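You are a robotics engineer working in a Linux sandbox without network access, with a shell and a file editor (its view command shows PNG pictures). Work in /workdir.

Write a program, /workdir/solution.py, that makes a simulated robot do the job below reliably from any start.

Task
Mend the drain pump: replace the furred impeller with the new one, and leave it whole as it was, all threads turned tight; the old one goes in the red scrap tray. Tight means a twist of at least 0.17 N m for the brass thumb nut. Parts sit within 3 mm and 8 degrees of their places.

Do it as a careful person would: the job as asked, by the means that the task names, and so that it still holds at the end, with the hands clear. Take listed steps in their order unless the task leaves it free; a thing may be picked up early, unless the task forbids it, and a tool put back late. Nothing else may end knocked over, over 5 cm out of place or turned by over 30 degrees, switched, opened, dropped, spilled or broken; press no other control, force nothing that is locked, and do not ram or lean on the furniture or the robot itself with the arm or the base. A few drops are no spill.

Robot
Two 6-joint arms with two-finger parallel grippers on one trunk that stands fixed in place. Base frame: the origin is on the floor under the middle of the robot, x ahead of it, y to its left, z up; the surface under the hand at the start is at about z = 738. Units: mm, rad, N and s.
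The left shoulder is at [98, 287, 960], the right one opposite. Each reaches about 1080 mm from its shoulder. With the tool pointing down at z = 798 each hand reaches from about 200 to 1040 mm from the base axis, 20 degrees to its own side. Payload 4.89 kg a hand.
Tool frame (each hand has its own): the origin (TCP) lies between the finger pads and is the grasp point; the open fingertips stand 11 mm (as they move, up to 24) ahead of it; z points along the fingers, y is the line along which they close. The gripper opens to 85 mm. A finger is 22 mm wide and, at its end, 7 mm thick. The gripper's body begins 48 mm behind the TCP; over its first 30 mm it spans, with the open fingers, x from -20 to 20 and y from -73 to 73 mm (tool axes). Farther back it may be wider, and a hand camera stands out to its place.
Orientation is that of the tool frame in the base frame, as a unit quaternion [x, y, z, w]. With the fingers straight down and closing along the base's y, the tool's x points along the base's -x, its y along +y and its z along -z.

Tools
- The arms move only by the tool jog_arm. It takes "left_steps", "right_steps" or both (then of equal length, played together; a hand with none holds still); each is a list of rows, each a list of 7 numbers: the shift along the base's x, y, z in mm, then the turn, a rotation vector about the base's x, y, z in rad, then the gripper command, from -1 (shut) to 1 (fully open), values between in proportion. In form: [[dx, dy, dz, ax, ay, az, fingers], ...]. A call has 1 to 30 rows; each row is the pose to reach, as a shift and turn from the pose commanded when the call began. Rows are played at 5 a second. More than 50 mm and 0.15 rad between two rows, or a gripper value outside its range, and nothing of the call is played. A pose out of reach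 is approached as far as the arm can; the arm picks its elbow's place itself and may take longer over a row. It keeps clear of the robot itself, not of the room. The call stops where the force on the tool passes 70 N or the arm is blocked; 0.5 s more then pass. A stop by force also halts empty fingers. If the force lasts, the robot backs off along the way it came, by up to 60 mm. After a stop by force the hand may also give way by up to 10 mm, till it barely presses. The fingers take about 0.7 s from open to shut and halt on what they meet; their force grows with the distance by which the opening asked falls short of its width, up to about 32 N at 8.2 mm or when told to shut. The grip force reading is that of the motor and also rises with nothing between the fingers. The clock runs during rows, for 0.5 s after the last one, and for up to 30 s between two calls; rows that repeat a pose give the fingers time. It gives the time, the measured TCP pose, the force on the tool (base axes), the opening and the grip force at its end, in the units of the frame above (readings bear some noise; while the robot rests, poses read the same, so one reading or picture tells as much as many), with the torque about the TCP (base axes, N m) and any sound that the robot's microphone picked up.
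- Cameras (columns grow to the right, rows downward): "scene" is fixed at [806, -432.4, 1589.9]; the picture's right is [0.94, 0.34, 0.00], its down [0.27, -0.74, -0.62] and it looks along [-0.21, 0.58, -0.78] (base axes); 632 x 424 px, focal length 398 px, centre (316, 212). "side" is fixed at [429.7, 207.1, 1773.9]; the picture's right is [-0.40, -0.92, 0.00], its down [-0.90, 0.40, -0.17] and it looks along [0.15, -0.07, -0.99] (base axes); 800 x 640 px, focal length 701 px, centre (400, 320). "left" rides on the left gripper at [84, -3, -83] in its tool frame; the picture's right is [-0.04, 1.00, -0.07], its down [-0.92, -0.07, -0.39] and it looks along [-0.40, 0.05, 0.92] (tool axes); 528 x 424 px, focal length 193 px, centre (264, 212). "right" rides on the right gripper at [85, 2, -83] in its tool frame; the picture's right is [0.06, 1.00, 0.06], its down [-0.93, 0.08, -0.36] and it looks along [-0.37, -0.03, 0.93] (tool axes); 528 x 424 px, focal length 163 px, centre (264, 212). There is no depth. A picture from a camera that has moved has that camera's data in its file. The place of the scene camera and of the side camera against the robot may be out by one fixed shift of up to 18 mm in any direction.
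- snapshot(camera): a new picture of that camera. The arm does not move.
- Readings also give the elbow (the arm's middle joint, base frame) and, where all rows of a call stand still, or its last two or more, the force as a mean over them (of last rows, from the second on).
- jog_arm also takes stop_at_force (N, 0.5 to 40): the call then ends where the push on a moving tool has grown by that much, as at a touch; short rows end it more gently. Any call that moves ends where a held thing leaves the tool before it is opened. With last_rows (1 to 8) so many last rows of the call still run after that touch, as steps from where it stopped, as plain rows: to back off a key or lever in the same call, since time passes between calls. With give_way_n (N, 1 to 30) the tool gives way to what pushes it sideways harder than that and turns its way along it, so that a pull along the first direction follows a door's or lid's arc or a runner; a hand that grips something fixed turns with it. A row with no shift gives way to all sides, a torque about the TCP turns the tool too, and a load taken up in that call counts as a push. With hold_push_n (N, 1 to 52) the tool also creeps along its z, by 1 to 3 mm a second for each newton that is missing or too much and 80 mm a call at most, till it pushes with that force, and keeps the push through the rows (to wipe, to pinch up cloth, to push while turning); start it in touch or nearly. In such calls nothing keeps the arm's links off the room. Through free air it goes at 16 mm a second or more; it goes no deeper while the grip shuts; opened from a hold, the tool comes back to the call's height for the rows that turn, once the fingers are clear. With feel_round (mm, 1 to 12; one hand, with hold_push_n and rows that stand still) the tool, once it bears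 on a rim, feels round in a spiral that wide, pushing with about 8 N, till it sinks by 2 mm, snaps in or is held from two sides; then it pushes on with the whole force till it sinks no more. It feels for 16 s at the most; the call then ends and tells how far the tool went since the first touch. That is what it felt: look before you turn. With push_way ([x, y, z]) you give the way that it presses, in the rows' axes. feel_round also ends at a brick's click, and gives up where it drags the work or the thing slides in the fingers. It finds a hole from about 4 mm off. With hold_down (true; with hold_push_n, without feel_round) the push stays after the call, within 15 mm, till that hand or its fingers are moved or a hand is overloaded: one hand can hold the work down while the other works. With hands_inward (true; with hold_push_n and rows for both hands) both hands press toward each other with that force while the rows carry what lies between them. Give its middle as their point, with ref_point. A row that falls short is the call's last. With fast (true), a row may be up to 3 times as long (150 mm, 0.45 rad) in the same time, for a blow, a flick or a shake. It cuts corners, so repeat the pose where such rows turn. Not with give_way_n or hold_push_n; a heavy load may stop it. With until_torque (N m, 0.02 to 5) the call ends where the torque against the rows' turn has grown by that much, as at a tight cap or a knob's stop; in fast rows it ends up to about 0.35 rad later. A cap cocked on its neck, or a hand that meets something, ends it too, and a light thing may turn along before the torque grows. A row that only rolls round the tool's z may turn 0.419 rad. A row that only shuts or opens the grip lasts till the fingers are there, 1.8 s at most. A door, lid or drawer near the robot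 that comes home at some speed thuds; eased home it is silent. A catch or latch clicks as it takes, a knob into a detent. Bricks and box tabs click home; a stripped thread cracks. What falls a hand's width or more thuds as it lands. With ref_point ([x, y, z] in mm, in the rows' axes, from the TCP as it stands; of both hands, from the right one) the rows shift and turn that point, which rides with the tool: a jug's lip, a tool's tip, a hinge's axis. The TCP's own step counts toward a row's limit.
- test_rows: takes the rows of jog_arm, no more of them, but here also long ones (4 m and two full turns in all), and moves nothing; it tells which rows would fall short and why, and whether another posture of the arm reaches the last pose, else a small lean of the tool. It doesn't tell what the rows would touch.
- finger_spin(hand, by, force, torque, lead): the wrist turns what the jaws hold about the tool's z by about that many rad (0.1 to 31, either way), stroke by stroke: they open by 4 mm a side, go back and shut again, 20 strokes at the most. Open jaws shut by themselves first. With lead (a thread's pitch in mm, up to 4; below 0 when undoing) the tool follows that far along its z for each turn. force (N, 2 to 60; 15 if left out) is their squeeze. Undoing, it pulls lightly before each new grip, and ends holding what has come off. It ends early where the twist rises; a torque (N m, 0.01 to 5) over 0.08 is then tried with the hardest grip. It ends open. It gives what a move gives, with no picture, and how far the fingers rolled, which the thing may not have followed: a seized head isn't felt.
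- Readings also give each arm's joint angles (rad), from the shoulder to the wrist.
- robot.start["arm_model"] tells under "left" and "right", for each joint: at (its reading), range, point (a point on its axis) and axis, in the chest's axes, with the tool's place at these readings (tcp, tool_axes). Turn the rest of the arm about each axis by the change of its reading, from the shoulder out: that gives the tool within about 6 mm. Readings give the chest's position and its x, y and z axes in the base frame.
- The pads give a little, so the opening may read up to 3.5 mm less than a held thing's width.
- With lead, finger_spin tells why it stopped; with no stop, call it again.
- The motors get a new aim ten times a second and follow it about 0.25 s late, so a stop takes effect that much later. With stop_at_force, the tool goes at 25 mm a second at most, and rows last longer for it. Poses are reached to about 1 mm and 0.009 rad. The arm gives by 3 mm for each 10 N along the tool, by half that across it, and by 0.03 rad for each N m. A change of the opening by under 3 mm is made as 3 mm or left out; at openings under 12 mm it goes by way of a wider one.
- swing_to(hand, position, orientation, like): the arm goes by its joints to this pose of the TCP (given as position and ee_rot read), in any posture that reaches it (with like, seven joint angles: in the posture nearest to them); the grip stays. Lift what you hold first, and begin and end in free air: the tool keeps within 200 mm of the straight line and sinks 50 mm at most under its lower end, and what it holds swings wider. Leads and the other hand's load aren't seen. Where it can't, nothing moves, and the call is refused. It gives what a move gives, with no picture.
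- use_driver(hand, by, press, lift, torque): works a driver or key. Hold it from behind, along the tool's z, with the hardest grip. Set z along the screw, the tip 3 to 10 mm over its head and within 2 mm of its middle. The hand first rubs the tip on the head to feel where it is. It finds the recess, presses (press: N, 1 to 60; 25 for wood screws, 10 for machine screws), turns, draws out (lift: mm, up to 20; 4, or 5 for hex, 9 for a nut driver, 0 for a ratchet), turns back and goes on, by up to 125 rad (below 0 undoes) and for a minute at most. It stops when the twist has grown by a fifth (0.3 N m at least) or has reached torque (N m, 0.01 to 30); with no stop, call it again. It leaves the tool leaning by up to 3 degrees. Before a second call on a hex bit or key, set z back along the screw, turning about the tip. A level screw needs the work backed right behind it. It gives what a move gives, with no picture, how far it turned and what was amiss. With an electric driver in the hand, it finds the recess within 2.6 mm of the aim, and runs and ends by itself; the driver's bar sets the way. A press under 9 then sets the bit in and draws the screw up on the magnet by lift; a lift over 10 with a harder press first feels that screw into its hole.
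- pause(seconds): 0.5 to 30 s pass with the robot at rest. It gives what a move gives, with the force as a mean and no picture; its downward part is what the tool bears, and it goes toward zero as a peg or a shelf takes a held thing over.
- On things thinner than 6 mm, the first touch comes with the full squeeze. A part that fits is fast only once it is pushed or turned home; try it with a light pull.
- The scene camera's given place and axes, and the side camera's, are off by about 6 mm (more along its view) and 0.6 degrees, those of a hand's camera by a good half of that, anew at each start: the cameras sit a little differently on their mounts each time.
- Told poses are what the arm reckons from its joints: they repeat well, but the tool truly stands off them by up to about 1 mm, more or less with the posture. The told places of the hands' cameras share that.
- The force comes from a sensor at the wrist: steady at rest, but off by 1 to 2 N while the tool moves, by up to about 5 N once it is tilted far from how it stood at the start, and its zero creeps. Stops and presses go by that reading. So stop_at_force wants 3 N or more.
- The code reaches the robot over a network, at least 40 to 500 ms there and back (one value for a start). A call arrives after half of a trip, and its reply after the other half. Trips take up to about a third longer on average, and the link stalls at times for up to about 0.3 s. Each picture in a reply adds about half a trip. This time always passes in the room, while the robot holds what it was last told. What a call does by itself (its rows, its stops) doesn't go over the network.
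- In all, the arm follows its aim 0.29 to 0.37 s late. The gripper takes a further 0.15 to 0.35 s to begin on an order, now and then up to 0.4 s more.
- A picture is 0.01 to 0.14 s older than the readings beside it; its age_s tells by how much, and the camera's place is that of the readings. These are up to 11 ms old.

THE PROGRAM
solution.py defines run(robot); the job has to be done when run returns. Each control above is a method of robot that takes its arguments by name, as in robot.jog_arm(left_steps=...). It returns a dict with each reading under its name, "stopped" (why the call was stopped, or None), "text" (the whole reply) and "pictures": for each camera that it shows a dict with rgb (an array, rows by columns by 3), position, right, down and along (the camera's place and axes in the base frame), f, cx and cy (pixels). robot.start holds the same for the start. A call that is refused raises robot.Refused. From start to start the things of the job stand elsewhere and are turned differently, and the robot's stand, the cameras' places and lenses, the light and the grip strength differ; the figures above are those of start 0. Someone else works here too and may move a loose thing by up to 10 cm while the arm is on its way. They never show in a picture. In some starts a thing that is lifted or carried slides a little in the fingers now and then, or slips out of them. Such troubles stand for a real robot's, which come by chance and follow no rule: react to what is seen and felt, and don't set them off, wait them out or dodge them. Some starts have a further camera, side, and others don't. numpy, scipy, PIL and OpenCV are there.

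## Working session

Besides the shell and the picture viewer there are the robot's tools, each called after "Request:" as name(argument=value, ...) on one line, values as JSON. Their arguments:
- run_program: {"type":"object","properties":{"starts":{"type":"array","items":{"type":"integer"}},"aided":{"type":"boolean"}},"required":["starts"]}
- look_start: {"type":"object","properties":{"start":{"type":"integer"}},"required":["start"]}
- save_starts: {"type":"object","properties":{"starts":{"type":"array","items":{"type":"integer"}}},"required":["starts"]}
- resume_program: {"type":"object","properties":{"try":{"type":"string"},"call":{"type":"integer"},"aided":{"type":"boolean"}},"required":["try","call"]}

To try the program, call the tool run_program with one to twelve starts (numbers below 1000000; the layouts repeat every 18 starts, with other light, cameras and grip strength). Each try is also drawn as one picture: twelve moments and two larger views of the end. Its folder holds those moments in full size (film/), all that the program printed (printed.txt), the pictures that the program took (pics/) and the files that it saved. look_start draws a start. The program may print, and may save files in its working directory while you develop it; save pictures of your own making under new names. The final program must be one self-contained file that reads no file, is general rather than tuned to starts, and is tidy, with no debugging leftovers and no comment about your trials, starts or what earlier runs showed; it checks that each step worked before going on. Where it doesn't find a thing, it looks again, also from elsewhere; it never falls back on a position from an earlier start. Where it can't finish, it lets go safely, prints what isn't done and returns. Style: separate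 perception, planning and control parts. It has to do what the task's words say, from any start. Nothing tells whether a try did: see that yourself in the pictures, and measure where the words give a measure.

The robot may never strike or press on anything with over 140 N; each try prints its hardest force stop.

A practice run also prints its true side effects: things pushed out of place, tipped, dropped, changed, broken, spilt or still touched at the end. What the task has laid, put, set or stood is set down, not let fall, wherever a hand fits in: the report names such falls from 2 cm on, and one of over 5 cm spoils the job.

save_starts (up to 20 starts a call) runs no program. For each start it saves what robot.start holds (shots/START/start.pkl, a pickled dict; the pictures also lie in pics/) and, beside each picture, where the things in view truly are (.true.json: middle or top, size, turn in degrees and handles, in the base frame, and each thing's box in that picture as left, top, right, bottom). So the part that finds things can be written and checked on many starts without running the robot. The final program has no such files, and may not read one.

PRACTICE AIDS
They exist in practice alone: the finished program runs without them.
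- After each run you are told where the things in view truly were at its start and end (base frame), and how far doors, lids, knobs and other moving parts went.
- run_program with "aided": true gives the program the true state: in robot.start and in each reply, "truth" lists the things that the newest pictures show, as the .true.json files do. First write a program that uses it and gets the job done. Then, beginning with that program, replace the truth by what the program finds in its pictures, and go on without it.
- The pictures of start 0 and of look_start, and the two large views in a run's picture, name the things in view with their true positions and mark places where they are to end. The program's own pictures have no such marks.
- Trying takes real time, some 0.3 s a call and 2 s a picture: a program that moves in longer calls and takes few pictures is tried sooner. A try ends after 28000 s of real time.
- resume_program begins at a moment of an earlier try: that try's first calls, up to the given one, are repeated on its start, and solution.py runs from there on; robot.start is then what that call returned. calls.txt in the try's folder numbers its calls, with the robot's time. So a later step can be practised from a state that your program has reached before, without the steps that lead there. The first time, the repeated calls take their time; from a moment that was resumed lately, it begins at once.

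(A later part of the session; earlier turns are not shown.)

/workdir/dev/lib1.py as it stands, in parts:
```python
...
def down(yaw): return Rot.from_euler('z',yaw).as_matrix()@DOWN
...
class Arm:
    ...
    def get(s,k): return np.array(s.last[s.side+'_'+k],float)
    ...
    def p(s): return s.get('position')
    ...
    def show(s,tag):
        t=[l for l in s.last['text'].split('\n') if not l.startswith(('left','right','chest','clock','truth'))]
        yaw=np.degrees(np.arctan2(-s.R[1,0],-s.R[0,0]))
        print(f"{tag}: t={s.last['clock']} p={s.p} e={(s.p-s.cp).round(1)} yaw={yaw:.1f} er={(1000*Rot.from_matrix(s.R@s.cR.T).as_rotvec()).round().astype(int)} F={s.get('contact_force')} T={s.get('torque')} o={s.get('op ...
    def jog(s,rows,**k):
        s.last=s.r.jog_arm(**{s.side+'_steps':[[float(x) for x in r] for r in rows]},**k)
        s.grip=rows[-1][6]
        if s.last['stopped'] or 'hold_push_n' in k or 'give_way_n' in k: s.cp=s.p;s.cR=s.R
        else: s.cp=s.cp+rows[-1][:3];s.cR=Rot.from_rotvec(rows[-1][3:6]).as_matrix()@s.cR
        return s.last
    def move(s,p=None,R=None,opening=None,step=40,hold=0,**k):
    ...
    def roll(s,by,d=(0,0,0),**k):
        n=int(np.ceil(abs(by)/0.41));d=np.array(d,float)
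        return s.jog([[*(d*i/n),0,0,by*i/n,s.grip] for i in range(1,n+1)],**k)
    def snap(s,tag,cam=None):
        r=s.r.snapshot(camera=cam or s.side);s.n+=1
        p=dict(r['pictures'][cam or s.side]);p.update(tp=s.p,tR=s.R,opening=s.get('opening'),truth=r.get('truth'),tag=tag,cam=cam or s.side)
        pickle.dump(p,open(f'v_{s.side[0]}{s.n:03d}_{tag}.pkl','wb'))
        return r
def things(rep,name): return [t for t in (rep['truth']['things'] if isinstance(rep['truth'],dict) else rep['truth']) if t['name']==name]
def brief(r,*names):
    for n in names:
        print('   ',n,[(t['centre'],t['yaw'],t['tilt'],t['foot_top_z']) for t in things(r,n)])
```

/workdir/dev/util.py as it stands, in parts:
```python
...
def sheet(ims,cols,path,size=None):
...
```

View /workdir/dev/a.png

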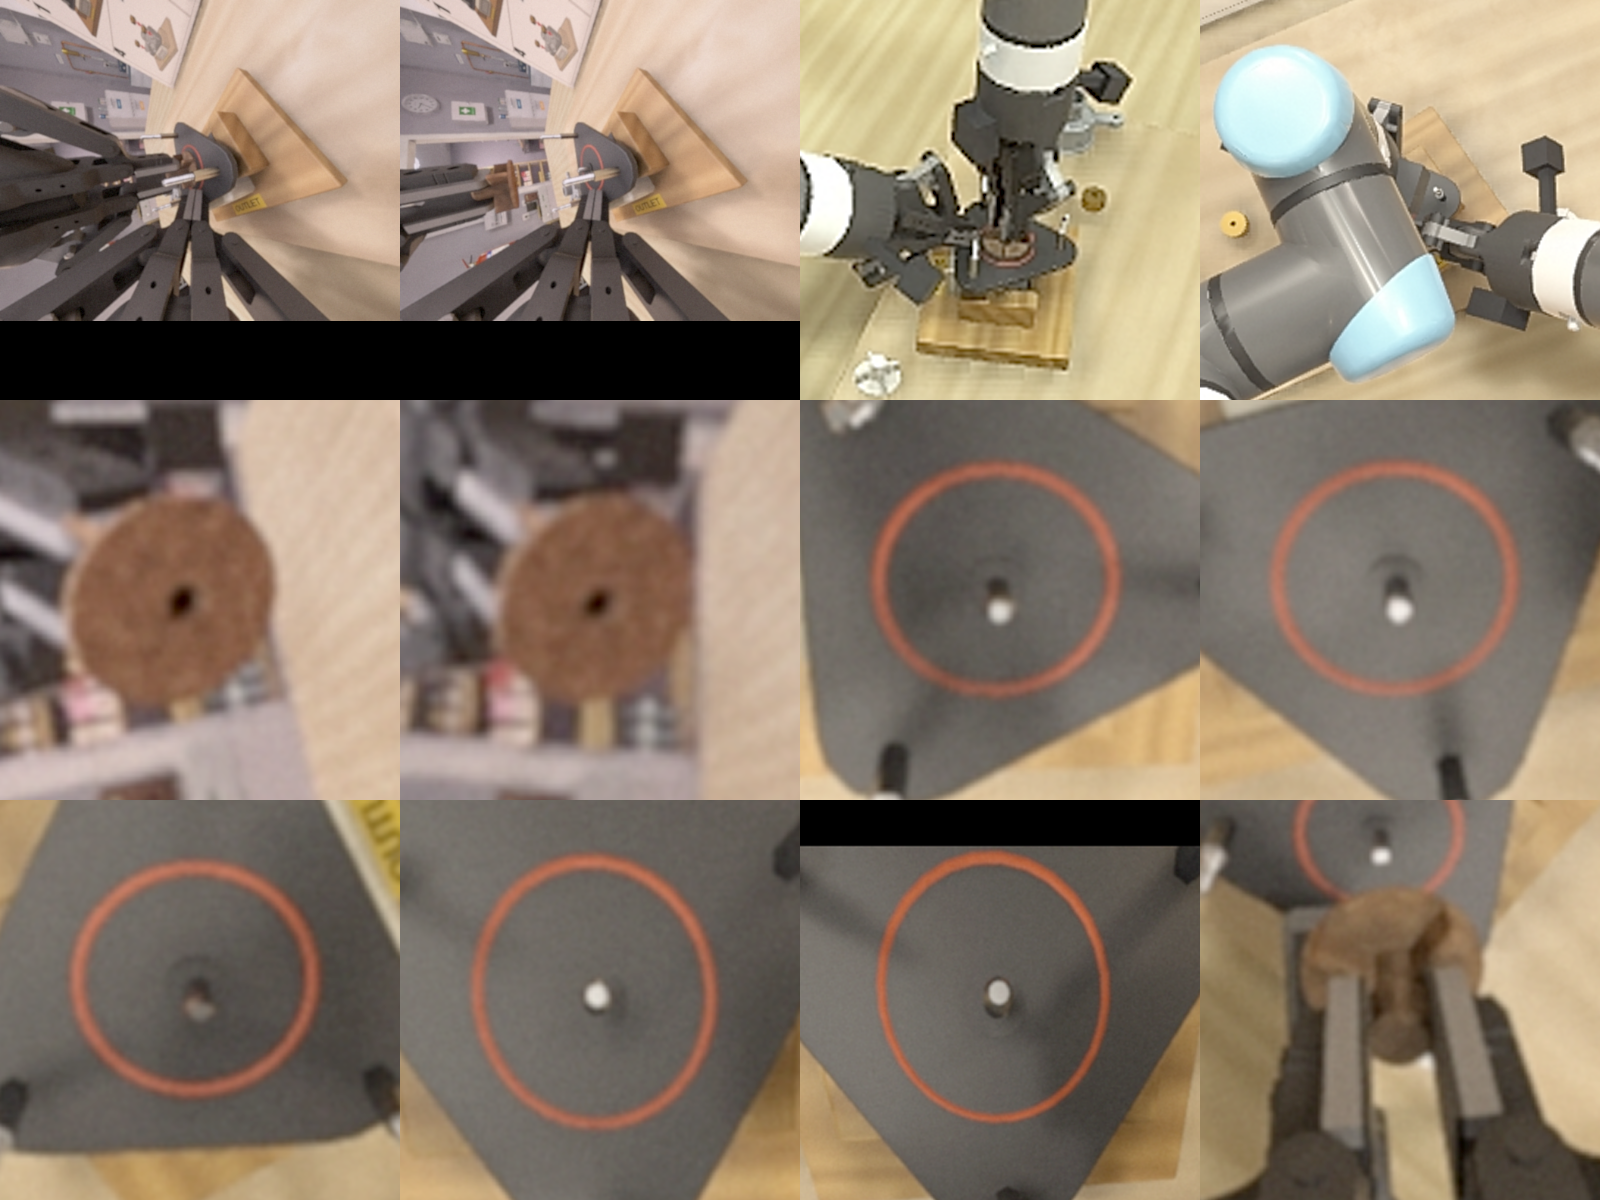

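```bash
cd /workdir && for s in 0 2 3; do grep -E '^ pull|^above' runs/005_start$s/printed.txt | awk '/^above/{if(n)printf "%d ",n;n=0} /pull/{n++} END{print n}'; done; grep -h heard runs/005*/printed.txt | cut -c1-30,140-220; cat > dev/e5.py <<'E'
def at(x,z): return np.array([x[0],x[1],z])
def U(a): return np.array([np.cos(a),np.sin(a),0])
def run(robot):
    a=Arm(robot,'left');b=Arm(robot,'right')
    r=a.snap('open')
    m=things(r,'pump motor')[0]; c=np.array(m['centre']);k=m['size'][0]/158;zb=m['foot_top_z'][0]
    yaw=np.radians(m['yaw']);top=zb+113.5*k;zp=zb+67*k;yaw0=yaw+np.pi/2
    def view(x,z,yaw,tag,off=25):
        a.move(at(x,z)+off*U(yaw),down(yaw),hold=1);return a.snap(tag)
    az=np.radians(-130);t=np.radians(55)
    zt=-U(az)*np.sin(t)-Z*np.cos(t);xt=U(az+np.pi/2);Rb=np.column_stack([xt,np.cross(zt,xt),zt])
    up=-U(az)*np.cos(t)+Z*np.sin(t)
    q=at(c,zp)+34*k*U(yaw-np.pi/2)+7*up-24*zt
    a.move(at(c,top+30),opening=26);a.roll(np.radians(-130)-np.arctan2(-a.cR[1,0],-a.cR[0,0]))
    b.move(q-110*zt+60*Z,Rb,opening=0)
    b.move(q-30*zt+12*Z,step=20);b.move(q+6*Z,stop_at_force=8)
    b.move(q-10*Z,stop_at_force=5,step=1.5);b.show('touch')
    b.move(b.cp-8*Z,step=1,hold=2);b.show('press')
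    a.move(at(c,856),stop_at_force=8);a.move(opening=0)
    a.move(a.cp+16*Z,step=1,hold=2);a.show('lift');b.last=a.last;b.show('    helper')
    a.move(at(c,top+60),stop_at_force=10)
    b.move(b.cp+15*Z,step=4);b.move(b.cp-90*zt+20*Z,opening=85)
    b.move([500,-450,1050],down(0))
    a.roll(-a.wrist)
    q=np.array([674,-146,0])
    a.move(at(q,top+60));a.move(at(q,zb+55));a.move(at(q,zb+25),stop_at_force=4,step=2);a.move(opening=30);a.move(at(q,top),opening=60)
    i=np.array([577,187,0.]);iy=np.radians(-48)
    for y in(-1,1,0): view(i,zb+75,iy+y-0.6,'newimp',10)
    a.move(at(i,zb+60),down(iy),opening=26);a.move(at(i,zb+39),stop_at_force=4,step=2);a.show('athub');a.move(opening=0);a.show('grip')
    a.move(at(i,top+60));brief(a.snap('heldnew'),'new impeller')
    a.move(at(c,top+60),down(iy-1.3));a.move(at(c,875),step=20,hold=1);brief(a.snap('heldnew'),'new impeller','pump motor')
    a.move(at(c,850),stop_at_force=4,step=1);a.show('touch')
    for s in range(7):
        a.move(a.cp-2*Z,hold=2);a.show('push')
        if a.get('contact_force')[2]>30:break
    brief(a.snap('pushed'),'new impeller')
    a.move(at(a.cp,a.p[2]+2.5),step=2,hold=2);a.show('pulltest');a.move(a.cp-2.5*Z)
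    a.move(opening=26);a.move(at(c,top+25));a.move(opening=70)
    for y in(-1,0,1): r=view(c,top+25,y,'fitted')
    brief(r,'new impeller')
    h=np.array([646,542,0.])
    a.move(at(h,top+25))
    for y in(1,-1,0): view(h,zb+95,y,'loosehousing')
    a.move(at(h,zb+85),down(yaw0),opening=48);a.move(at(h,zb+58),stop_at_force=8);a.move(opening=0);a.show('grip')
    a.move(at(h,935));a.move(at(c,935));brief(a.snap('heldhousing'),'pump housing')
    a.move(at(c+[0,1,0],895),stop_at_force=5);a.show('down');brief(a.snap('heldhousing'),'pump housing')
    a.move(at(c+[0,1,0],868),stop_at_force=4,step=1);a.show('touch');brief(a.snap('sethousing'),'pump housing')
    a.move(at(c,868),stop_at_force=4,step=1);a.show('touch')
    for s in range(3): a.move(a.cp-2*Z,hold=2);a.show('push')
    a.move(at(c,a.p[2]));a.move(opening=48);a.move(at(c,top+40));brief(a.snap('sethousing'),'pump housing')
    n=np.array([697,451.5,0]);st=c+46*U(yaw0)
    a.move(at(n,top+40))
    for y in(1,0): view(n,zb+70,y,'loosenut')
    a.move(at(n,zb+50),down(0),opening=36);a.move(at(n,zb+29),stop_at_force=8);a.move(opening=0);a.show('grip')
    a.move(at(n,top+50));a.move(at(st,top+50));a.roll(2.8-a.wrist);a.move(at(st,top+30));brief(a.snap('heldnut'),'brass thumb nut')
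    a.move(at(st,top+8),stop_at_force=4,step=1);a.show('touch');z=a.p[2];brief(a.snap('onstud'),'brass thumb nut')
    a.move(a.cp-1.5*Z,hold=2);a.show('press')
    for s in range(12):
        if s<5:
            a.roll(-5.6,[0,0,-0.7],until_torque=0.12);a.show(' roll')
        else:
            for j in range(2):
                a.jog([[0,0,-0.35*i/28,0,0,-0.1*i,-1] for i in range(1,29)],until_torque=0.1);a.show(' slow')
                if a.last['stopped']:break
        brief(a.snap('screw'),'brass thumb nut')
        if a.last['stopped']:break
        if s<2: a.move(at(a.cp,a.p[2]+2.5),hold=2);a.show(' pull');a.move(a.cp-2.5*Z)
        a.move(opening=34);a.roll(2.8-a.wrist,at(st,z-0.7*(s+1))-a.cp);a.move(opening=0)
    for s in range(25):
        a.jog([[0,0,0,0,0,-0.03,-1]]*4);a.show('  tighten')
        if s%4==0: brief(a.snap('screw'),'brass thumb nut','pump motor')
    a.move(opening=34);a.move(at(st,top+50))
E
cat dev/lib1.py dev/e5.py > solution.py
```

```text
7 8 6
7 7 6
7 6 5
```

Request:
resume_program(try="005_start0", call=180, aided=true)

```text
start 0: the program ran to its end; ended at 656 s after 174 calls; force stops 0; side effects: none; picture: runs/007_start0/film.png
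truly, at the start (base frame, mm): pump motor middle [647.0, 312.0, 803.0], turned -79.0 degrees; pump housing middle [647.0, 313.0, 841.0], turned -79.0 degrees; new impeller middle [577.0, 187.0, 761.0], turned -138.0 degrees; brass thumb nut middle [692.0, 322.0, 854.0], turned -141.0 degrees; brass thumb nut middle [616.0, 347.0, 854.0], turned -78.0 degrees; brass thumb nut middle [632.0, 268.0, 855.0], turned -176.0 degrees; furred impeller middle [647.0, 312.0, 830.0], turned -79.0 degrees; drain scrap top [674.0, -146.0, 753.0], turned -146.0 degrees; red scrap tray middle [674.0, -146.0, 762.0], turned -146.0 degrees
truly, at the end (base frame, mm): pump motor middle [657.0, 304.0, 803.0], turned -87.0 degrees; pump housing middle [658.0, 304.0, 842.0], turned -87.0 degrees; new impeller middle [657.0, 304.0, 830.0], turned 139.0 degrees; brass thumb nut middle [596.0, 451.0, 757.0], turned 155.0 degrees; brass thumb nut middle [646.0, 452.0, 757.0], turned 176.0 degrees; brass thumb nut middle [703.0, 306.0, 854.0], turned -98.0 degrees; furred impeller middle [673.0, -147.0, 765.0], turned 53.0 degrees; drain scrap top [674.0, -147.0, 753.0], turned -146.0 degrees; drain pump work board middle [702.0, 185.0, 743.0], turned -89.0 degrees; yellow t-shirt middle [573.0, -445.0, 769.0], its own corners (two of the hem, then the upper outer ends) [[494.0, -448.0, 739.0], [566.0, -441.0, 739.0], [621.0, -544.0, 739.0], [519.0, -367.0, 739.0]], the middle of its top edge [656.0, -468.0, 742.0], 21% lying open; drain pump leaflet middle [988.0, 224.0, 870.0], turned -90.0 degrees; folded blue t-shirt middle [511.0, -730.0, 769.0], turned -89.0 degrees; folded white t-shirt middle [522.0, -726.0, 747.0], turned -92.0 degrees
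.0, 854.0], -85.0, 0, [845.0, 862.0])]
    pump motor [([647.0, 312.0, 803.0], -78.0, 0, [749.0, 858.0])]
  tighten: t=635.1 p=[692.2 322.1 873.7] e=[0.  0.1 0. ] yaw=-167.1 er=[-1  1 12] F=[0.4 0.1 0.1] T=[0.03 0.07 0.09] o=22.9 g=31.9
  tighten: t=636.7 p=[692.2 322.2 873.6] e=[ 0.   0.2 -0.1] yaw=-169.0 er=[-1  0 10] F=[0.4 0.3 0.1] T=[0.   0.07 0.08] o=22.9 g=31.7
  tighten: t=638.2 p=[692.2 322.2 873.6] e=[ 0.   0.2 -0.1] yaw=-170.5 er=[-1  0 13] F=[ 0.6 -0.1  0.4] T=[0.04 0.11 0.09] o=22.9 g=31.8
  tighten: t=639.8 p=[692.2 322.1 873.6] e=[ 0.   0.1 -0.1] yaw=-172.0 er=[-1  2 17] F=[-0.9  2.9  0.5] T=[0.03 0.11 0.09] o=22.9 g=32.3
    brass thumb nut [([596.0, 451.0, 757.0], 155.0, 0, [749.0, 766.0]), ([647.0, 452.0, 757.0], 176.0, 0, [749.0, 766.0]), ([693.0, 322.0, 854.0], -91.0, 0, [845.0, 862.0])]
    pump motor [([647.0, 312.0, 803.0], -78.0, 0, [749.0, 858.0])]
  tighten: t=641.4 p=[693.8 320.3 873.9] e=[ 1.6 -1.7  0.2] yaw=-172.5 er=[ 5  1 37] F=[3.4 4.6 0.2] T=[-0.03  0.12  0.04] o=22.9 g=31.9
  tighten: t=642.9 p=[694.3 318.4 874.6] e=[ 2.1 -3.6  0.9] yaw=-172.5 er=[11 -1 67] F=[4.7 5.2 0. ] T=[-0.15 -0.06 -0.03] o=22.9 g=31.9
  tighten: t=644.5 p=[694.8 316.3 875.2] e=[ 2.6 -5.7  1.5] yaw=-173.1 er=[19 -7 87] F=[6.3 6.3 1.2] T=[-0.13 -0.08 -0.02] o=22.9 g=31.5
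  tighten: t=646.0 p=[695.2 313.9 876.3] e=[ 3.  -8.1  2.6] yaw=-173.4 er=[ 25 -12 113] F=[7.4 7.1 3.2] T=[-0.19 -0.05 -0.02] o=22.9 g=31.3
    brass thumb nut [([596.0, 451.0, 757.0], 155.0, 0, [749.0, 766.0]), ([647.0, 452.0, 757.0], 176.0, 0, [749.0, 766.0]), ([696.0, 314.0, 856.0], -94.0, 1, [847.0, 865.0])]
    pump motor [([651.0, 308.0, 805.0], -82.0, 1, [749.0, 861.0])]
  tighten: t=647.6 p=[696.1 311.5 876.7] e=[  3.9 -10.5   3. ] yaw=-173.9 er=[ 33 -10 133] F=[9.2 8.4 4.9] T=[-0.19 -0.05 -0.03] o=22.9 g=32.0
  tighten: t=649.2 p=[696.5 309.1 877.7] e=[  4.3 -12.9   4. ] yaw=-174.3 er=[ 42 -17 157] F=[10.9  9.4  7.3] T=[-0.16 -0.06 -0.04] o=22.9 g=31.7
  tighten: t=650.7 p=[697.1 307.  878.1] e=[  4.9 -15.    4.4] yaw=-174.9 er=[ 48 -18 177] F=[11.   9.3  7.5] T=[-0.18 -0.05 -0.03] o=22.9 g=31.8
  tighten: t=652.2 p=[697.7 304.  878.8] e=[  5.5 -18.    5.1] yaw=-175.2 er=[ 58 -21 201] F=[12.7 10.2  9.1] T=[-0.24 -0.09  0.02] o=22.9 g=31.8
    brass thumb nut [([596.0, 451.0, 757.0], 155.0, 0, [749.0, 766.0]), ([646.0, 452.0, 757.0], 176.0, 0, [749.0, 766.0]), ([699.0, 305.0, 859.0], -97.0, 3, [850.0, 868.0])]
    pump motor [([654.0, 303.0, 807.0], -86.0, 3, [749.0, 865.0])]
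```

```bash
sed -E 's/ er=\[[^]]*\]//; s/\), \(\[.*//' /workdir/runs/007*/printed.txt | cut -c1-190 | head -75
```

```text
touch: t=359.1 p=[603.7 293.1 836.2] e=[0. 0. 0.] yaw=140.2 F=[4.6 0.2 2.2] T=[-0.08  0.42  0.36] o=0.0 g=22.6 stopped in row 8 (right hand): the force on the tool changed by as much as was 
press: t=361.8 p=[603.5 292.9 836. ] e=[-0.2 -0.2  7.8] yaw=140.1 F=[ 3.9 -0.9 15.4] T=[-0.04  0.32  0.34] o=0.0 g=22.4
lift: t=369.9 p=[647.1 311.2 872.6] e=[ 0.1 -0.8  0.6] yaw=-129.8 F=[ 0.6 -0.5 -0.5] T=[0.09 0.12 0.03] o=12.8 g=31.8 heard: pop
    helper: t=369.9 p=[603.5 292.9 836. ] e=[-0.2 -0.2  7.8] yaw=140.1 F=[ 4.1 -0.6 15.2] T=[-0.05  0.33  0.36] o=0.0 g=23.0 heard: pop
athub: t=408.1 p=[576.8 186.8 787.8] e=[-0.2 -0.2 -0.2] yaw=-47.8 F=[0.3 0.3 0.8] T=[-0.03  0.07  0.04] o=26.5 g=0.1
grip: t=409.9 p=[576.8 186.7 787.8] e=[-0.2 -0.3 -0.2] yaw=-47.6 F=[0.4 0.4 1. ] T=[-0.03  0.07  0.05] o=12.8 g=31.7
    new impeller [([576.0, 187.0, 896.0], -138.0, 0, [884.0, 908.0])]
    new impeller [([646.0, 312.0, 849.0], 148.0, 0, [837.0, 861.0])]
    pump motor [([647.0, 312.0, 803.0], -78.0, 0, [749.0, 858.0])]
touch: t=420.8 p=[647.2 312.  857.5] e=[0. 0. 0.] yaw=-122.0 F=[ 0.6 -0.5  1.5] T=[0.05 0.1  0.03] o=12.8 g=32.0 stopped in row 22 (left hand): the force on the tool changed by as much as wa
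push: t=422.1 p=[647.2 311.9 857.4] e=[ 0.  -0.1  1.9] yaw=-122.0 F=[-0.1 -0.3  4.9] T=[0.03 0.11 0.02] o=12.8 g=31.8
push: t=423.4 p=[647.  312.  856.4] e=[-0.2  0.   2.9] yaw=-122.0 F=[-1.3 -0.6  8. ] T=[0.04 0.19 0.03] o=12.8 g=31.8 heard: snap
push: t=424.8 p=[647.  312.  856.4] e=[-0.2  0.   4.9] yaw=-122.0 F=[-1.8 -0.1 12. ] T=[0.05 0.23 0.03] o=12.8 g=31.9
push: t=426.1 p=[647.  311.9 856.4] e=[-0.2 -0.1  6.9] yaw=-122.0 F=[-3.1  0.2 16.9] T=[0.03 0.25 0.03] o=12.8 g=32.0
push: t=427.4 p=[647.  311.9 856.4] e=[-0.2 -0.1  8.9] yaw=-122.0 F=[-4.2  0.  21.4] T=[0.07 0.29 0.04] o=12.8 g=31.4
push: t=428.8 p=[647.  311.9 856.4] e=[-0.2 -0.1 10.9] yaw=-122.0 F=[-5.2  0.2 25.7] T=[0.07 0.27 0.04] o=12.8 g=31.4
push: t=430.1 p=[647.  311.9 856.3] e=[-0.2 -0.1 12.8] yaw=-122.0 F=[-6.5  0.4 30.4] T=[0.04 0.3  0.03] o=12.8 g=32.0
    new impeller [([647.0, 312.0, 830.0], 148.0, 0, [818.0, 842.0])]
pulltest: t=433.0 p=[647.  312.  856.3] e=[-0.2  0.  -2.5] yaw=-122.0 F=[ 3.  -2.6 -4.2] T=[0.   0.01 0.03] o=12.8 g=31.6
    new impeller [([647.0, 312.0, 830.0], 148.0, 0, [818.0, 842.0])]
grip: t=461.9 p=[645.5 542.1 807. ] e=[-0.5  0.1  0. ] yaw=11.6 F=[0.2 0.1 0.8] T=[0.03 0.07 0.03] o=31.3 g=31.3
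    pump housing [([647.0, 312.0, 902.0], -78.0, 0, [877.0, 927.0])]
down: t=467.8 p=[646.  313.2 894.9] e=[-1.   0.2 -0.1] yaw=11.6 F=[ 0.5 -0.1  0.4] T=[0.05 0.06 0.05] o=31.3 g=31.5
    pump housing [([647.0, 313.0, 862.0], -78.0, 0, [837.0, 887.0])]
touch: t=473.4 p=[646.4 312.6 874.1] e=[0. 0. 0.] yaw=11.6 F=[ 0.2 -0.2  1.1] T=[0.01 0.06 0.03] o=31.3 g=31.7 stopped in row 25 (left hand): the force on the tool changed by as much as was 
    pump housing [([647.0, 313.0, 841.0], -78.0, 0, [816.0, 866.0])]
touch: t=474.9 p=[646.4 312.6 874.1] e=[0. 0. 0.] yaw=11.6 F=[ 0.2 -0.2  0.7] T=[0.02 0.04 0.03] o=31.3 g=31.7 stopped in row 4 (left hand): the force on the tool changed by as much as was a
push: t=476.2 p=[646.7 312.6 874.1] e=[0.3 0.  2. ] yaw=11.6 F=[ 0.2 -0.6  4.2] T=[0.12 0.02 0.02] o=31.3 g=32.4
push: t=477.6 p=[646.9 312.4 873.8] e=[ 0.5 -0.2  3.7] yaw=11.6 F=[-1.1  0.7  8.6] T=[-0.07  0.09  0.1 ] o=31.3 g=31.3
push: t=478.9 p=[646.9 312.4 873.8] e=[ 0.5 -0.2  5.7] yaw=11.6 F=[-2.5 -0.4 13.2] T=[ 0.19  0.12 -0.04] o=31.3 g=31.9
    pump housing [([648.0, 312.0, 841.0], -78.0, 0, [816.0, 866.0])]
grip: t=493.3 p=[697.4 451.6 777.7] e=[ 0.4  0.1 -0.3] yaw=0.1 F=[0.7 0.5 0.7] T=[-0.05  0.09  0.04] o=22.5 g=31.4
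    brass thumb nut [([597.0, 451.0, 757.0], 155.0, 0, [749.0, 766.0]
touch: t=503.8 p=[692.4 321.3 878.9] e=[0. 0. 0.] yaw=163.8 F=[0.4 0.  1.3] T=[0.05 0.05 0.03] o=22.5 g=31.4 stopped in row 17 (left hand): the force on the tool changed by as much as was as
    brass thumb nut [([597.0, 451.0, 757.0], 155.0, 0, [749.0, 766.0]
press: t=505.2 p=[692.4 321.3 878.9] e=[0.  0.  1.5] yaw=163.8 F=[-0.1  0.   3.4] T=[0.04 0.04 0.03] o=22.5 g=32.1
 roll: t=508.8 p=[692.4 321.3 878.3] e=[0.  0.  1.6] yaw=-157.2 F=[-0.5 -0.1  4.5] T=[0.02 0.13 0.05] o=22.5 g=32.3
    brass thumb nut [([597.0, 451.0, 757.0], 155.0, 0, [749.0, 766.0]
 pull: t=510.2 p=[692.3 321.2 878.4] e=[-0.1 -0.1 -2.4] yaw=-157.2 F=[ 0.5 -0.4 -5.5] T=[0.17 0.04 0.02] o=22.5 g=31.5
 roll: t=521.3 p=[691.9 321.6 877.9] e=[-0.1  0.   0.4] yaw=-157.2 F=[ 0.5 -2.5  0.6] T=[-0.18  0.02  0.04] o=21.6 g=32.3
    brass thumb nut [([597.0, 451.0, 757.0], 155.0, 0, [749.0, 766.0]
 pull: t=522.7 p=[691.9 322.  878. ] e=[-0.1  0.4 -2.4] yaw=-157.0 F=[ 0.8 -0.6 -4.8] T=[-0.16 -0.01  0.01] o=21.6 g=31.7
 roll: t=533.6 p=[692.1 321.8 877.4] e=[0.1 0.2 0.6] yaw=-157.0 F=[ 1.1 -2.   0.2] T=[-0.06  0.06  0.05] o=21.6 g=31.7
    brass thumb nut [([597.0, 451.0, 757.0], 155.0, 0, [749.0, 766.0]
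 roll: t=544.1 p=[692.1 321.9 876.2] e=[0.1 0.3 0.1] yaw=-157.3 F=[ 1.4 -3.   0.4] T=[0.03 0.09 0.03] o=22.5 g=31.6
    brass thumb nut [([597.0, 451.0, 757.0], 155.0, 0, [749.0, 766.0]
 roll: t=554.0 p=[692.3 321.8 875.8] e=[0.3 0.2 0.4] yaw=-156.9 F=[ 1.9 -2.1  0. ] T=[0.03 0.13 0.06] o=22.9 g=31.6
    brass thumb nut [([596.0, 451.0, 757.0], 155.0, 0, [749.0, 766.0]
 slow: t=566.7 p=[693.3 321.6 875.9] e=[1.3 0.  0.9] yaw=3.4 F=[ 6.2 -1.6  0.3] T=[0.12 0.01 0.05] o=23.1 g=31.6
 slow: t=573.0 p=[692.4 321.9 875. ] e=[0.4 0.3 0.3] yaw=-156.9 F=[0.7 0.  0.2] T=[0.02 0.12 0.06] o=23.1 g=31.7
    brass thumb nut [([596.0, 451.0, 757.0], 155.0, 0, [749.0, 766.0]
 slow: t=586.8 p=[693.1 321.8 874.9] e=[1.1 0.2 0.6] yaw=3.6 F=[ 5.4 -1.   0.3] T=[0.06 0.09 0.04] o=23.1 g=31.5
 slow: t=593.2 p=[692.6 321.9 874.5] e=[0.6 0.3 0.5] yaw=-157.3 F=[0.3 0.1 0.3] T=[0.05 0.08 0.04] o=23.1 g=32.0
    brass thumb nut [([596.0, 451.0, 757.0], 155.0, 0, [749.0, 766.0]
 slow: t=606.0 p=[692.8 321.9 874. ] e=[0.8 0.3 0.4] yaw=3.1 F=[4.1 0.9 0.4] T=[-0.01  0.08  0.07] o=22.9 g=32.0
 slow: t=613.1 p=[692.2 322.  873.7] e=[0. 0. 0.] yaw=-143.7 F=[0.5 0.1 0.3] T=[ 0.02  0.06 -0.05] o=22.9 g=32.0 stopped in row 27 (left hand): the torque grew by the amount asked; the comma
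    brass thumb nut [([596.0, 451.0, 757.0], 155.0, 0, [749.0, 766.0]
  tighten: t=614.8 p=[692.2 322.  873.7] e=[0. 0. 0.] yaw=-145.0 F=[0.7 0.1 0. ] T=[0.01 0.12 0.08] o=22.9 g=32.0
    brass thumb nut [([596.0, 451.0, 757.0], 155.0, 0, [749.0, 766.0]
    pump motor [([647.0, 312.0, 803.0], -78.0, 0, [749.0, 858.0])]
  tighten: t=616.4 p=[692.2 322.  873.7] e=[0. 0. 0.] yaw=-146.6 F=[0.2 0.2 0. ] T=[0.   0.06 0.08] o=22.9 g=31.6
  tighten: t=617.9 p=[692.2 322.  873.7] e=[0. 0. 0.] yaw=-148.3 F=[ 0.6 -0.4  0.3] T=[0.08 0.11 0.07] o=22.9 g=32.2
  tighten: t=619.5 p=[692.2 322.  873.7] e=[0. 0. 0.] yaw=-150.1 F=[0.5 0.6 0.3] T=[-0.04  0.07  0.06] o=22.9 g=31.8
  tighten: t=621.0 p=[692.2 322.  873.7] e=[0. 0. 0.] yaw=-151.8 F=[0.4 0.1 0.2] T=[0.03 0.07 0.06] o=22.9 g=32.2
    brass thumb nut [([596.0, 451.0, 757.0], 155.0, 0, [749.0, 766.0]
    pump motor [([647.0, 312.0, 803.0], -78.0, 0, [749.0, 858.0])]
  tighten: t=622.6 p=[692.2 322.1 873.7] e=[0.  0.1 0. ] yaw=-153.5 F=[0.7 0.  0.1] T=[0.03 0.11 0.06] o=22.9 g=31.9
  tighten: t=624.2 p=[692.2 322.1 873.7] e=[0.  0.1 0. ] yaw=-155.2 F=[0.8 0.2 0.3] T=[0.03 0.14 0.07] o=22.9 g=31.6
  tighten: t=625.7 p=[692.2 322.1 873.7] e=[0.  0.1 0. ] yaw=-156.9 F=[0.6 0.4 0. ] T=[-0.01  0.12  0.07] o=22.9 g=32.0
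  tighten: t=627.2 p=[692.2 322.1 873.7] e=[0.  0.1 0. ] yaw=-158.6 F=[0.7 0.6 0.3] T=[-0.04  0.14  0.07] o=22.9 g=31.9
    brass thumb nut [([596.0, 451.0, 757.0], 155.0, 0, [749.0, 766.0]
    pump motor [([647.0, 312.0, 803.0], -78.0, 0, [749.0, 858.0])]
  tighten: t=628.9 p=[692.2 322.1 873.7] e=[0.  0.1 0. ] yaw=-160.4 F=[0.7 0.3 0.4] T=[-0.02  0.1   0.07] o=22.9 g=32.0
  tighten: t=630.4 p=[692.2 322.1 873.7] e=[0.  0.1 0. ] yaw=-162.1 F=[0.6 0.3 0.2] T=[-0.02  0.1   0.08] o=22.9 g=31.2
  tighten: t=632.0 p=[692.2 322.1 873.7] e=[0.  0.1 0. ] yaw=-163.8 F=[0.7 0.1 0.5] T=[0.02 0.11 0.07] o=22.9 g=32.2
```

```bash
cd /workdir && grep -n ' 613\.' runs/007_start0/calls.txt; cat > dev/e6.py <<'E'
def at(x,z): return np.array([x[0],x[1],z])
def U(a): return np.array([np.cos(a),np.sin(a),0])
def run(robot):
    a=Arm(robot,'left')
    c=np.array([647,312,0.]);zb=749;top=862.5;yaw0=np.radians(11.5)
    def view(x,z,yaw,tag,off=25):
        a.move(at(x,z)+off*U(yaw),down(yaw),hold=1);return a.snap(tag)
    def near(r,name,q): 
        t=min(things(r,name),key=lambda t:np.linalg.norm(np.array(t['centre'][:2])-q[:2]));return t['centre'],t['yaw'],t['tilt']
    a.move(opening=34);a.roll(2.6-a.wrist);a.move(hold=5);print('zero',a.get('torque'));a.move(opening=0)
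    for s in range(45):
        a.jog([[0,0,-0.012,0,0,-0.1,-1]]*3);r=robot.snapshot(camera='left') if s%3==0 else None
        print(s,a.get('torque')[2],a.get('contact_force'),a.p,[l for l in a.last['text'].split('\n') if 'heard' in l],(near(r,'brass thumb nut',a.p),near(r,'pump motor',c)) if r else '')
        if r and abs(near(r,'pump motor',c)[1]+78)>6:break
    a.move(opening=34);a.move(at(a.cp,top+50));a.roll(-a.wrist)
    r=a.snap('x');cc,y,_=near(r,'pump motor',c);c=np.array(cc);yaw0=np.radians(y+90)
    n=np.array([647,452,0]);st=c+46*U(yaw0+2*np.pi/3)
    a.move(at(n,top+40))
    a.move(at(n,zb+50),down(0),opening=36);a.move(at(n,zb+29),stop_at_force=8);a.move(opening=0)
    a.move(at(n,top+50));a.move(at(st,top+50))
    for d in [(0,0),(1,0),(2,0),(3,0),(-1,0),(-2,0),(-3,0),(0,1),(0,2),(0,3),(0,-1),(0,-2),(0,-3)]:
        q=st+[*d,0]
        a.move(at(q,top+28),hold=1);a.move(at(q,top+8),stop_at_force=4,step=1);print(d,(a.p-at(st,0)).round(1),a.get('contact_force'),end=' ')
        a.move(a.cp-2*Z,hold=2);print((a.p-at(st,0)).round(1),a.get('contact_force'))
        a.move(at(q,top+28),step=4)
    n=np.array([730,450,0])
    a.move(at(st,top+50));a.move(at(n,top+50));a.move(at(n,zb+50),Rot.from_euler('y',-0.95).as_matrix()@down(np.pi*0));a.move(at(n,zb+20),stop_at_force=4,step=2);a.show('side');a.move(opening=50);a.show('open')
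    a.move(at(n,top+40));
    for y in(-1,0,1): r=view(n,top+30,y,'sidenut');print(near(r,'brass thumb nut',n))
E
cat dev/lib1.py dev/e6.py > solution.py
```

```text
319:319 613.1 s jog_arm
320:320 613.2 s snapshot
```

Request:
resume_program(try="007_start0", call=319, aided=true)

```text
start 0: the program ran to its end; ended at 733 s after 80 calls; force stops 0; side effects: none; picture: runs/008_start0/film.png
truly, at the start (base frame, mm): pump motor middle [647.0, 312.0, 803.0], turned -79.0 degrees; pump housing middle [647.0, 313.0, 841.0], turned -79.0 degrees; new impeller middle [577.0, 187.0, 761.0], turned -138.0 degrees; brass thumb nut middle [692.0, 322.0, 854.0], turned -141.0 degrees; brass thumb nut middle [616.0, 347.0, 854.0], turned -78.0 degrees; brass thumb nut middle [632.0, 268.0, 855.0], turned -176.0 degrees; furred impeller middle [647.0, 312.0, 830.0], turned -79.0 degrees; drain scrap top [674.0, -146.0, 753.0], turned -146.0 degrees; red scrap tray middle [674.0, -146.0, 762.0], turned -146.0 degrees
truly, at the end (base frame, mm): pump motor middle [663.0, 301.0, 803.0], turned -92.0 degrees; pump housing middle [663.0, 301.0, 842.0], turned -92.0 degrees; new impeller middle [663.0, 301.0, 830.0], turned 134.0 degrees; brass thumb nut middle [595.0, 451.0, 757.0], turned 156.0 degrees; brass thumb nut middle [761.0, 439.0, 759.0], turned 132.0 degrees; brass thumb nut middle [710.0, 300.0, 853.0], turned -151.0 degrees; furred impeller middle [674.0, -147.0, 765.0], turned 53.0 degrees; drain scrap top [674.0, -147.0, 753.0], turned -146.0 degrees; yellow t-shirt middle [573.0, -445.0, 769.0], its own corners (two of the hem, then the upper outer ends) [[494.0, -448.0, 739.0], [566.0, -441.0, 739.0], [621.0, -544.0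, 739.0], [519.0, -367.0, 739.0]], the middle of its top edge [656.0, -468.0, 742.0], 21% lying open; drain pump work board middle [702.0, 185.0, 743.0], turned -89.0 degrees; drain pump leaflet middle [988.0, 224.0, 870.0], turned -90.0 degrees; folded blue t-shirt middle [511.0, -730.0, 769.0], turned -89.0 degrees; folded white t-shirt middle [522.0, -726.0, 747.0], turned -92.0 degrees
zero [-0.01  0.07 -0.1 ]
0 0.03 [0.8 0.3 0.4] [692.1 322.  874.2] [] (([709.0, 303.0, 853.0], -150.0, 0), ([663.0, 303.0, 803.0], -91.0, 0))
(0, 0) [-4.000e-01  6.000e-01  8.792e+02] [0.2 0.5 0.4] [-4.000e-01  5.000e-01  8.792e+02] [-1.9  3.1  5.2]
(1, 0) [ 2.100e+00 -4.000e-01  8.861e+02] [0.5 0.3 0.6] [ 2.100e+00 -4.000e-01  8.861e+02] [-0.4  0.2  4.9]
(2, 0) [9.000e-01 1.000e-01 8.859e+02] [-0.2  0.6  0.4] [8.000e-01 1.000e-01 8.857e+02] [-1.   0.8  4.3]
(3, 0) [ 3.300e+00 -2.000e-01  8.865e+02] [0.9 0.2 0.8] [ 3.300e+00 -2.000e-01  8.865e+02] [-0.3  0.4  4.8]
(-1, 0) [-1.200e+00  1.000e-01  8.793e+02] [0.4 0.4 0.7] [-1.200e+00  1.000e-01  8.793e+02] [-0.5  0.1  5.5]
(-2, 0) [-1.800e+00  4.000e-01  8.793e+02] [0.4 0.7 1.3] [-1.800e+00  3.000e-01  8.793e+02] [-1.5  3.3  5.6]
(-3, 0) [-1.800e+00 -5.000e-01  8.847e+02] [1.1 0.9 0.7] [-2.000e+00 -4.000e-01  8.846e+02] [2.6 1.8 4. ]
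(0, 1) [ -0.9   1.  885.3] [-0.2 -0.2  0.7] [ -1.1   0.9 885. ] [-1.3 -0.1  4.6]
(0, 2) [ -0.    2.4 886.3] [ 0.6 -0.1  1.2] [ -0.    2.4 886.3] [-0.3  0.3  5.3]
(0, 3) [1.000e-01 2.300e+00 8.863e+02] [0.9 0.3 0.7] [1.000e-01 2.300e+00 8.863e+02] [0.  0.3 5. ]
(0, -1) [ 3.000e-01 -8.000e-01  8.862e+02] [0.7 0.5 1.1] [ 3.000e-01 -9.000e-01  8.862e+02] [-0.2  0.2  5.2]
(0, -2) [-4.000e-01 -1.900e+00  8.862e+02] [ 0.5 -0.1  1. ] [-3.000e-01 -2.000e+00  8.862e+02] [-0.2  0.   5.3]
(0, -3) [ -0.   -3.  886.3] [0.7 0.8 1. ] [ 1.000e-01 -3.000e+00  8.863e+02] [0.  0.8 4.8]
side: t=721.9 p=[729.6 449.9 787.2] e=[0. 0. 0.] yaw=-0.4 er=[0 0 0] F=[ 0.2  0.2 -1.6] T=[ 0.   -0.1  -0.02] o=23.1 g=32.3 stopped in row 8 (left hand): the force on the tool changed by as much as was asked; the commanded pose now lies on the row's line, as far along as the tool got
open: t=723.4 p=[729.4 449.9 787. ] e=[-0.2  0.  -0.2] yaw=-0.4 er=[ 0 -2  0] F=[ 0.1  0.8 -2. ] T=[-0.03 -0.14 -0.07] o=50.0 g=0.0
([761.0, 439.0, 759.0], 132.0, 47)
([761.0, 439.0, 759.0], 132.0, 47)
([761.0, 439.0, 759.0], 132.0, 47)
```

```bash
cut -c1-170 /workdir/runs/008*/printed.txt | head -48
```

```text
zero [-0.01  0.07 -0.1 ]
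0 0.03 [0.8 0.3 0.4] [692.1 322.  874.2] [] (([709.0, 303.0, 853.0], -150.0, 0), ([663.0, 303.0, 803.0], -91.0, 0))
(0, 0) [-4.000e-01  6.000e-01  8.792e+02] [0.2 0.5 0.4] [-4.000e-01  5.000e-01  8.792e+02] [-1.9  3.1  5.2]
(1, 0) [ 2.100e+00 -4.000e-01  8.861e+02] [0.5 0.3 0.6] [ 2.100e+00 -4.000e-01  8.861e+02] [-0.4  0.2  4.9]
(2, 0) [9.000e-01 1.000e-01 8.859e+02] [-0.2  0.6  0.4] [8.000e-01 1.000e-01 8.857e+02] [-1.   0.8  4.3]
(3, 0) [ 3.300e+00 -2.000e-01  8.865e+02] [0.9 0.2 0.8] [ 3.300e+00 -2.000e-01  8.865e+02] [-0.3  0.4  4.8]
(-1, 0) [-1.200e+00  1.000e-01  8.793e+02] [0.4 0.4 0.7] [-1.200e+00  1.000e-01  8.793e+02] [-0.5  0.1  5.5]
(-2, 0) [-1.800e+00  4.000e-01  8.793e+02] [0.4 0.7 1.3] [-1.800e+00  3.000e-01  8.793e+02] [-1.5  3.3  5.6]
(-3, 0) [-1.800e+00 -5.000e-01  8.847e+02] [1.1 0.9 0.7] [-2.000e+00 -4.000e-01  8.846e+02] [2.6 1.8 4. ]
(0, 1) [ -0.9   1.  885.3] [-0.2 -0.2  0.7] [ -1.1   0.9 885. ] [-1.3 -0.1  4.6]
(0, 2) [ -0.    2.4 886.3] [ 0.6 -0.1  1.2] [ -0.    2.4 886.3] [-0.3  0.3  5.3]
(0, 3) [1.000e-01 2.300e+00 8.863e+02] [0.9 0.3 0.7] [1.000e-01 2.300e+00 8.863e+02] [0.  0.3 5. ]
(0, -1) [ 3.000e-01 -8.000e-01  8.862e+02] [0.7 0.5 1.1] [ 3.000e-01 -9.000e-01  8.862e+02] [-0.2  0.2  5.2]
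(0, -2) [-4.000e-01 -1.900e+00  8.862e+02] [ 0.5 -0.1  1. ] [-3.000e-01 -2.000e+00  8.862e+02] [-0.2  0.   5.3]
(0, -3) [ -0.   -3.  886.3] [0.7 0.8 1. ] [ 1.000e-01 -3.000e+00  8.863e+02] [0.  0.8 4.8]
side: t=721.9 p=[729.6 449.9 787.2] e=[0. 0. 0.] yaw=-0.4 er=[0 0 0] F=[ 0.2  0.2 -1.6] T=[ 0.   -0.1  -0.02] o=23.1 g=32.3 stopped in row 8 (left hand): the force on the
open: t=723.4 p=[729.4 449.9 787. ] e=[-0.2  0.  -0.2] yaw=-0.4 er=[ 0 -2  0] F=[ 0.1  0.8 -2. ] T=[-0.03 -0.14 -0.07] o=50.0 g=0.0
([761.0, 439.0, 759.0], 132.0, 47)
([761.0, 439.0, 759.0], 132.0, 47)
([761.0, 439.0, 759.0], 132.0, 47)
```

```bash
cd /workdir/runs; sed -n 316,328p 008_start0/calls.txt; ls 008_start0/film; ls 008_start0/pics | head; cd ../dev; python3 -c "
from util import *
fs=sorted(glob.glob('/workdir/runs/008_start0/pics/*left.png'))[:2]+sorted(glob.glob('/workdir/runs/008_start0/film/*.png'))[8:12]
print(fs)
sheet([cv2.imread(f)[...,::-1] for f in fs],3,'a.png',(528,400))"
```

```text
316 598.1 s jog_arm
317 599.7 s jog_arm
318 606.0 s jog_arm
319 613.1 s jog_arm
320 614.3 s jog_arm
321 617.6 s jog_arm
322 619.5 s jog_arm
323 620.9 s jog_arm
324 622.2 s jog_arm
325 622.3 s snapshot
326 623.9 s jog_arm
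327 624.8 s jog_arm
328 626.9 s jog_arm
00_341s.png
01_362s.png
02_403s.png
03_425s.png
04_448s.png
05_499s.png
06_525s.png
07_587s.png
08_620s.png
09_653s.png
10_728s.png
11_733s.png
376_left.json
376_left.png
380_left.json
380_left.png
449_left.json
449_left.png
451_left.json
451_left.png
453_left.json
453_left.png
['/workdir/runs/008_start0/pics/376_left.png', '/workdir/runs/008_start0/pics/380_left.png', '/workdir/runs/008_start0/film/08_620s.png', '/workdir/runs/008_start0/film/09_653s.png', '/workdir/runs/008_start0/film/10_728s.png', '/workdir/runs/008_start0/film/11_733s.png']
```

View /workdir/dev/a.png

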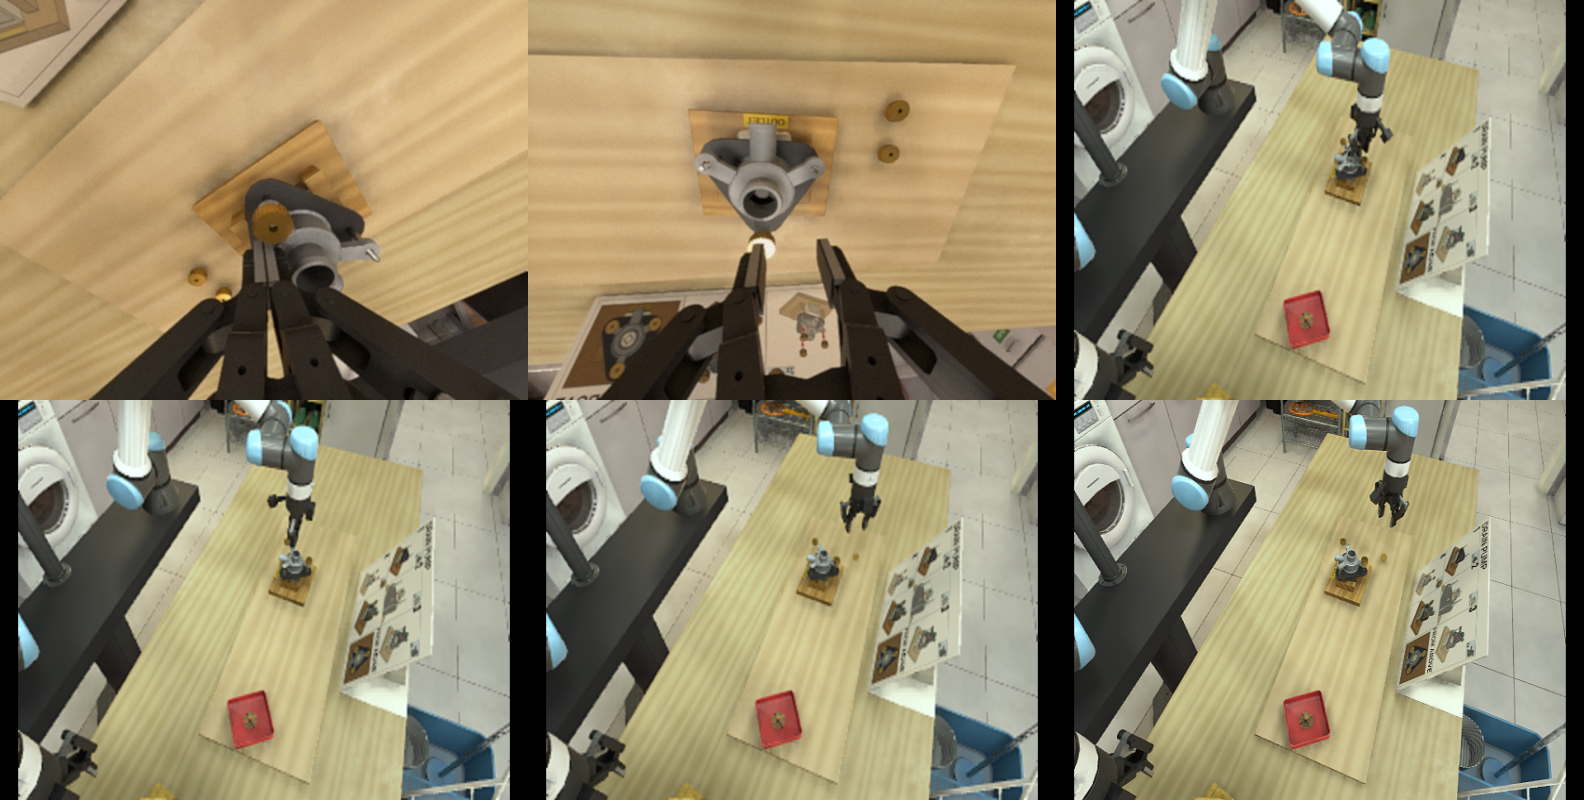

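```bash
cd /workdir && cat > dev/e7.py <<'E'
def at(x,z): return np.array([x[0],x[1],z])
def run(robot):
    a=Arm(robot,'left')
    c=np.array([647,312,0.])
    def near(r,name,q): 
        t=min(things(r,name),key=lambda t:np.linalg.norm(np.array(t['centre'][:2])-q[:2]));return t['centre'],t['yaw'],t['tilt']
    def log(t):
        a.show(t);r=a.snap('x');print('     ',near(r,'brass thumb nut',a.p),near(r,'pump motor',c))
    log('start');a.move(opening=34);log('open')
    for s in range(6): a.roll(0.85);log('roll')
    a.move(opening=0);log('shut')
E
cat dev/lib1.py dev/e7.py > solution.py
```

```text
(no output)
```

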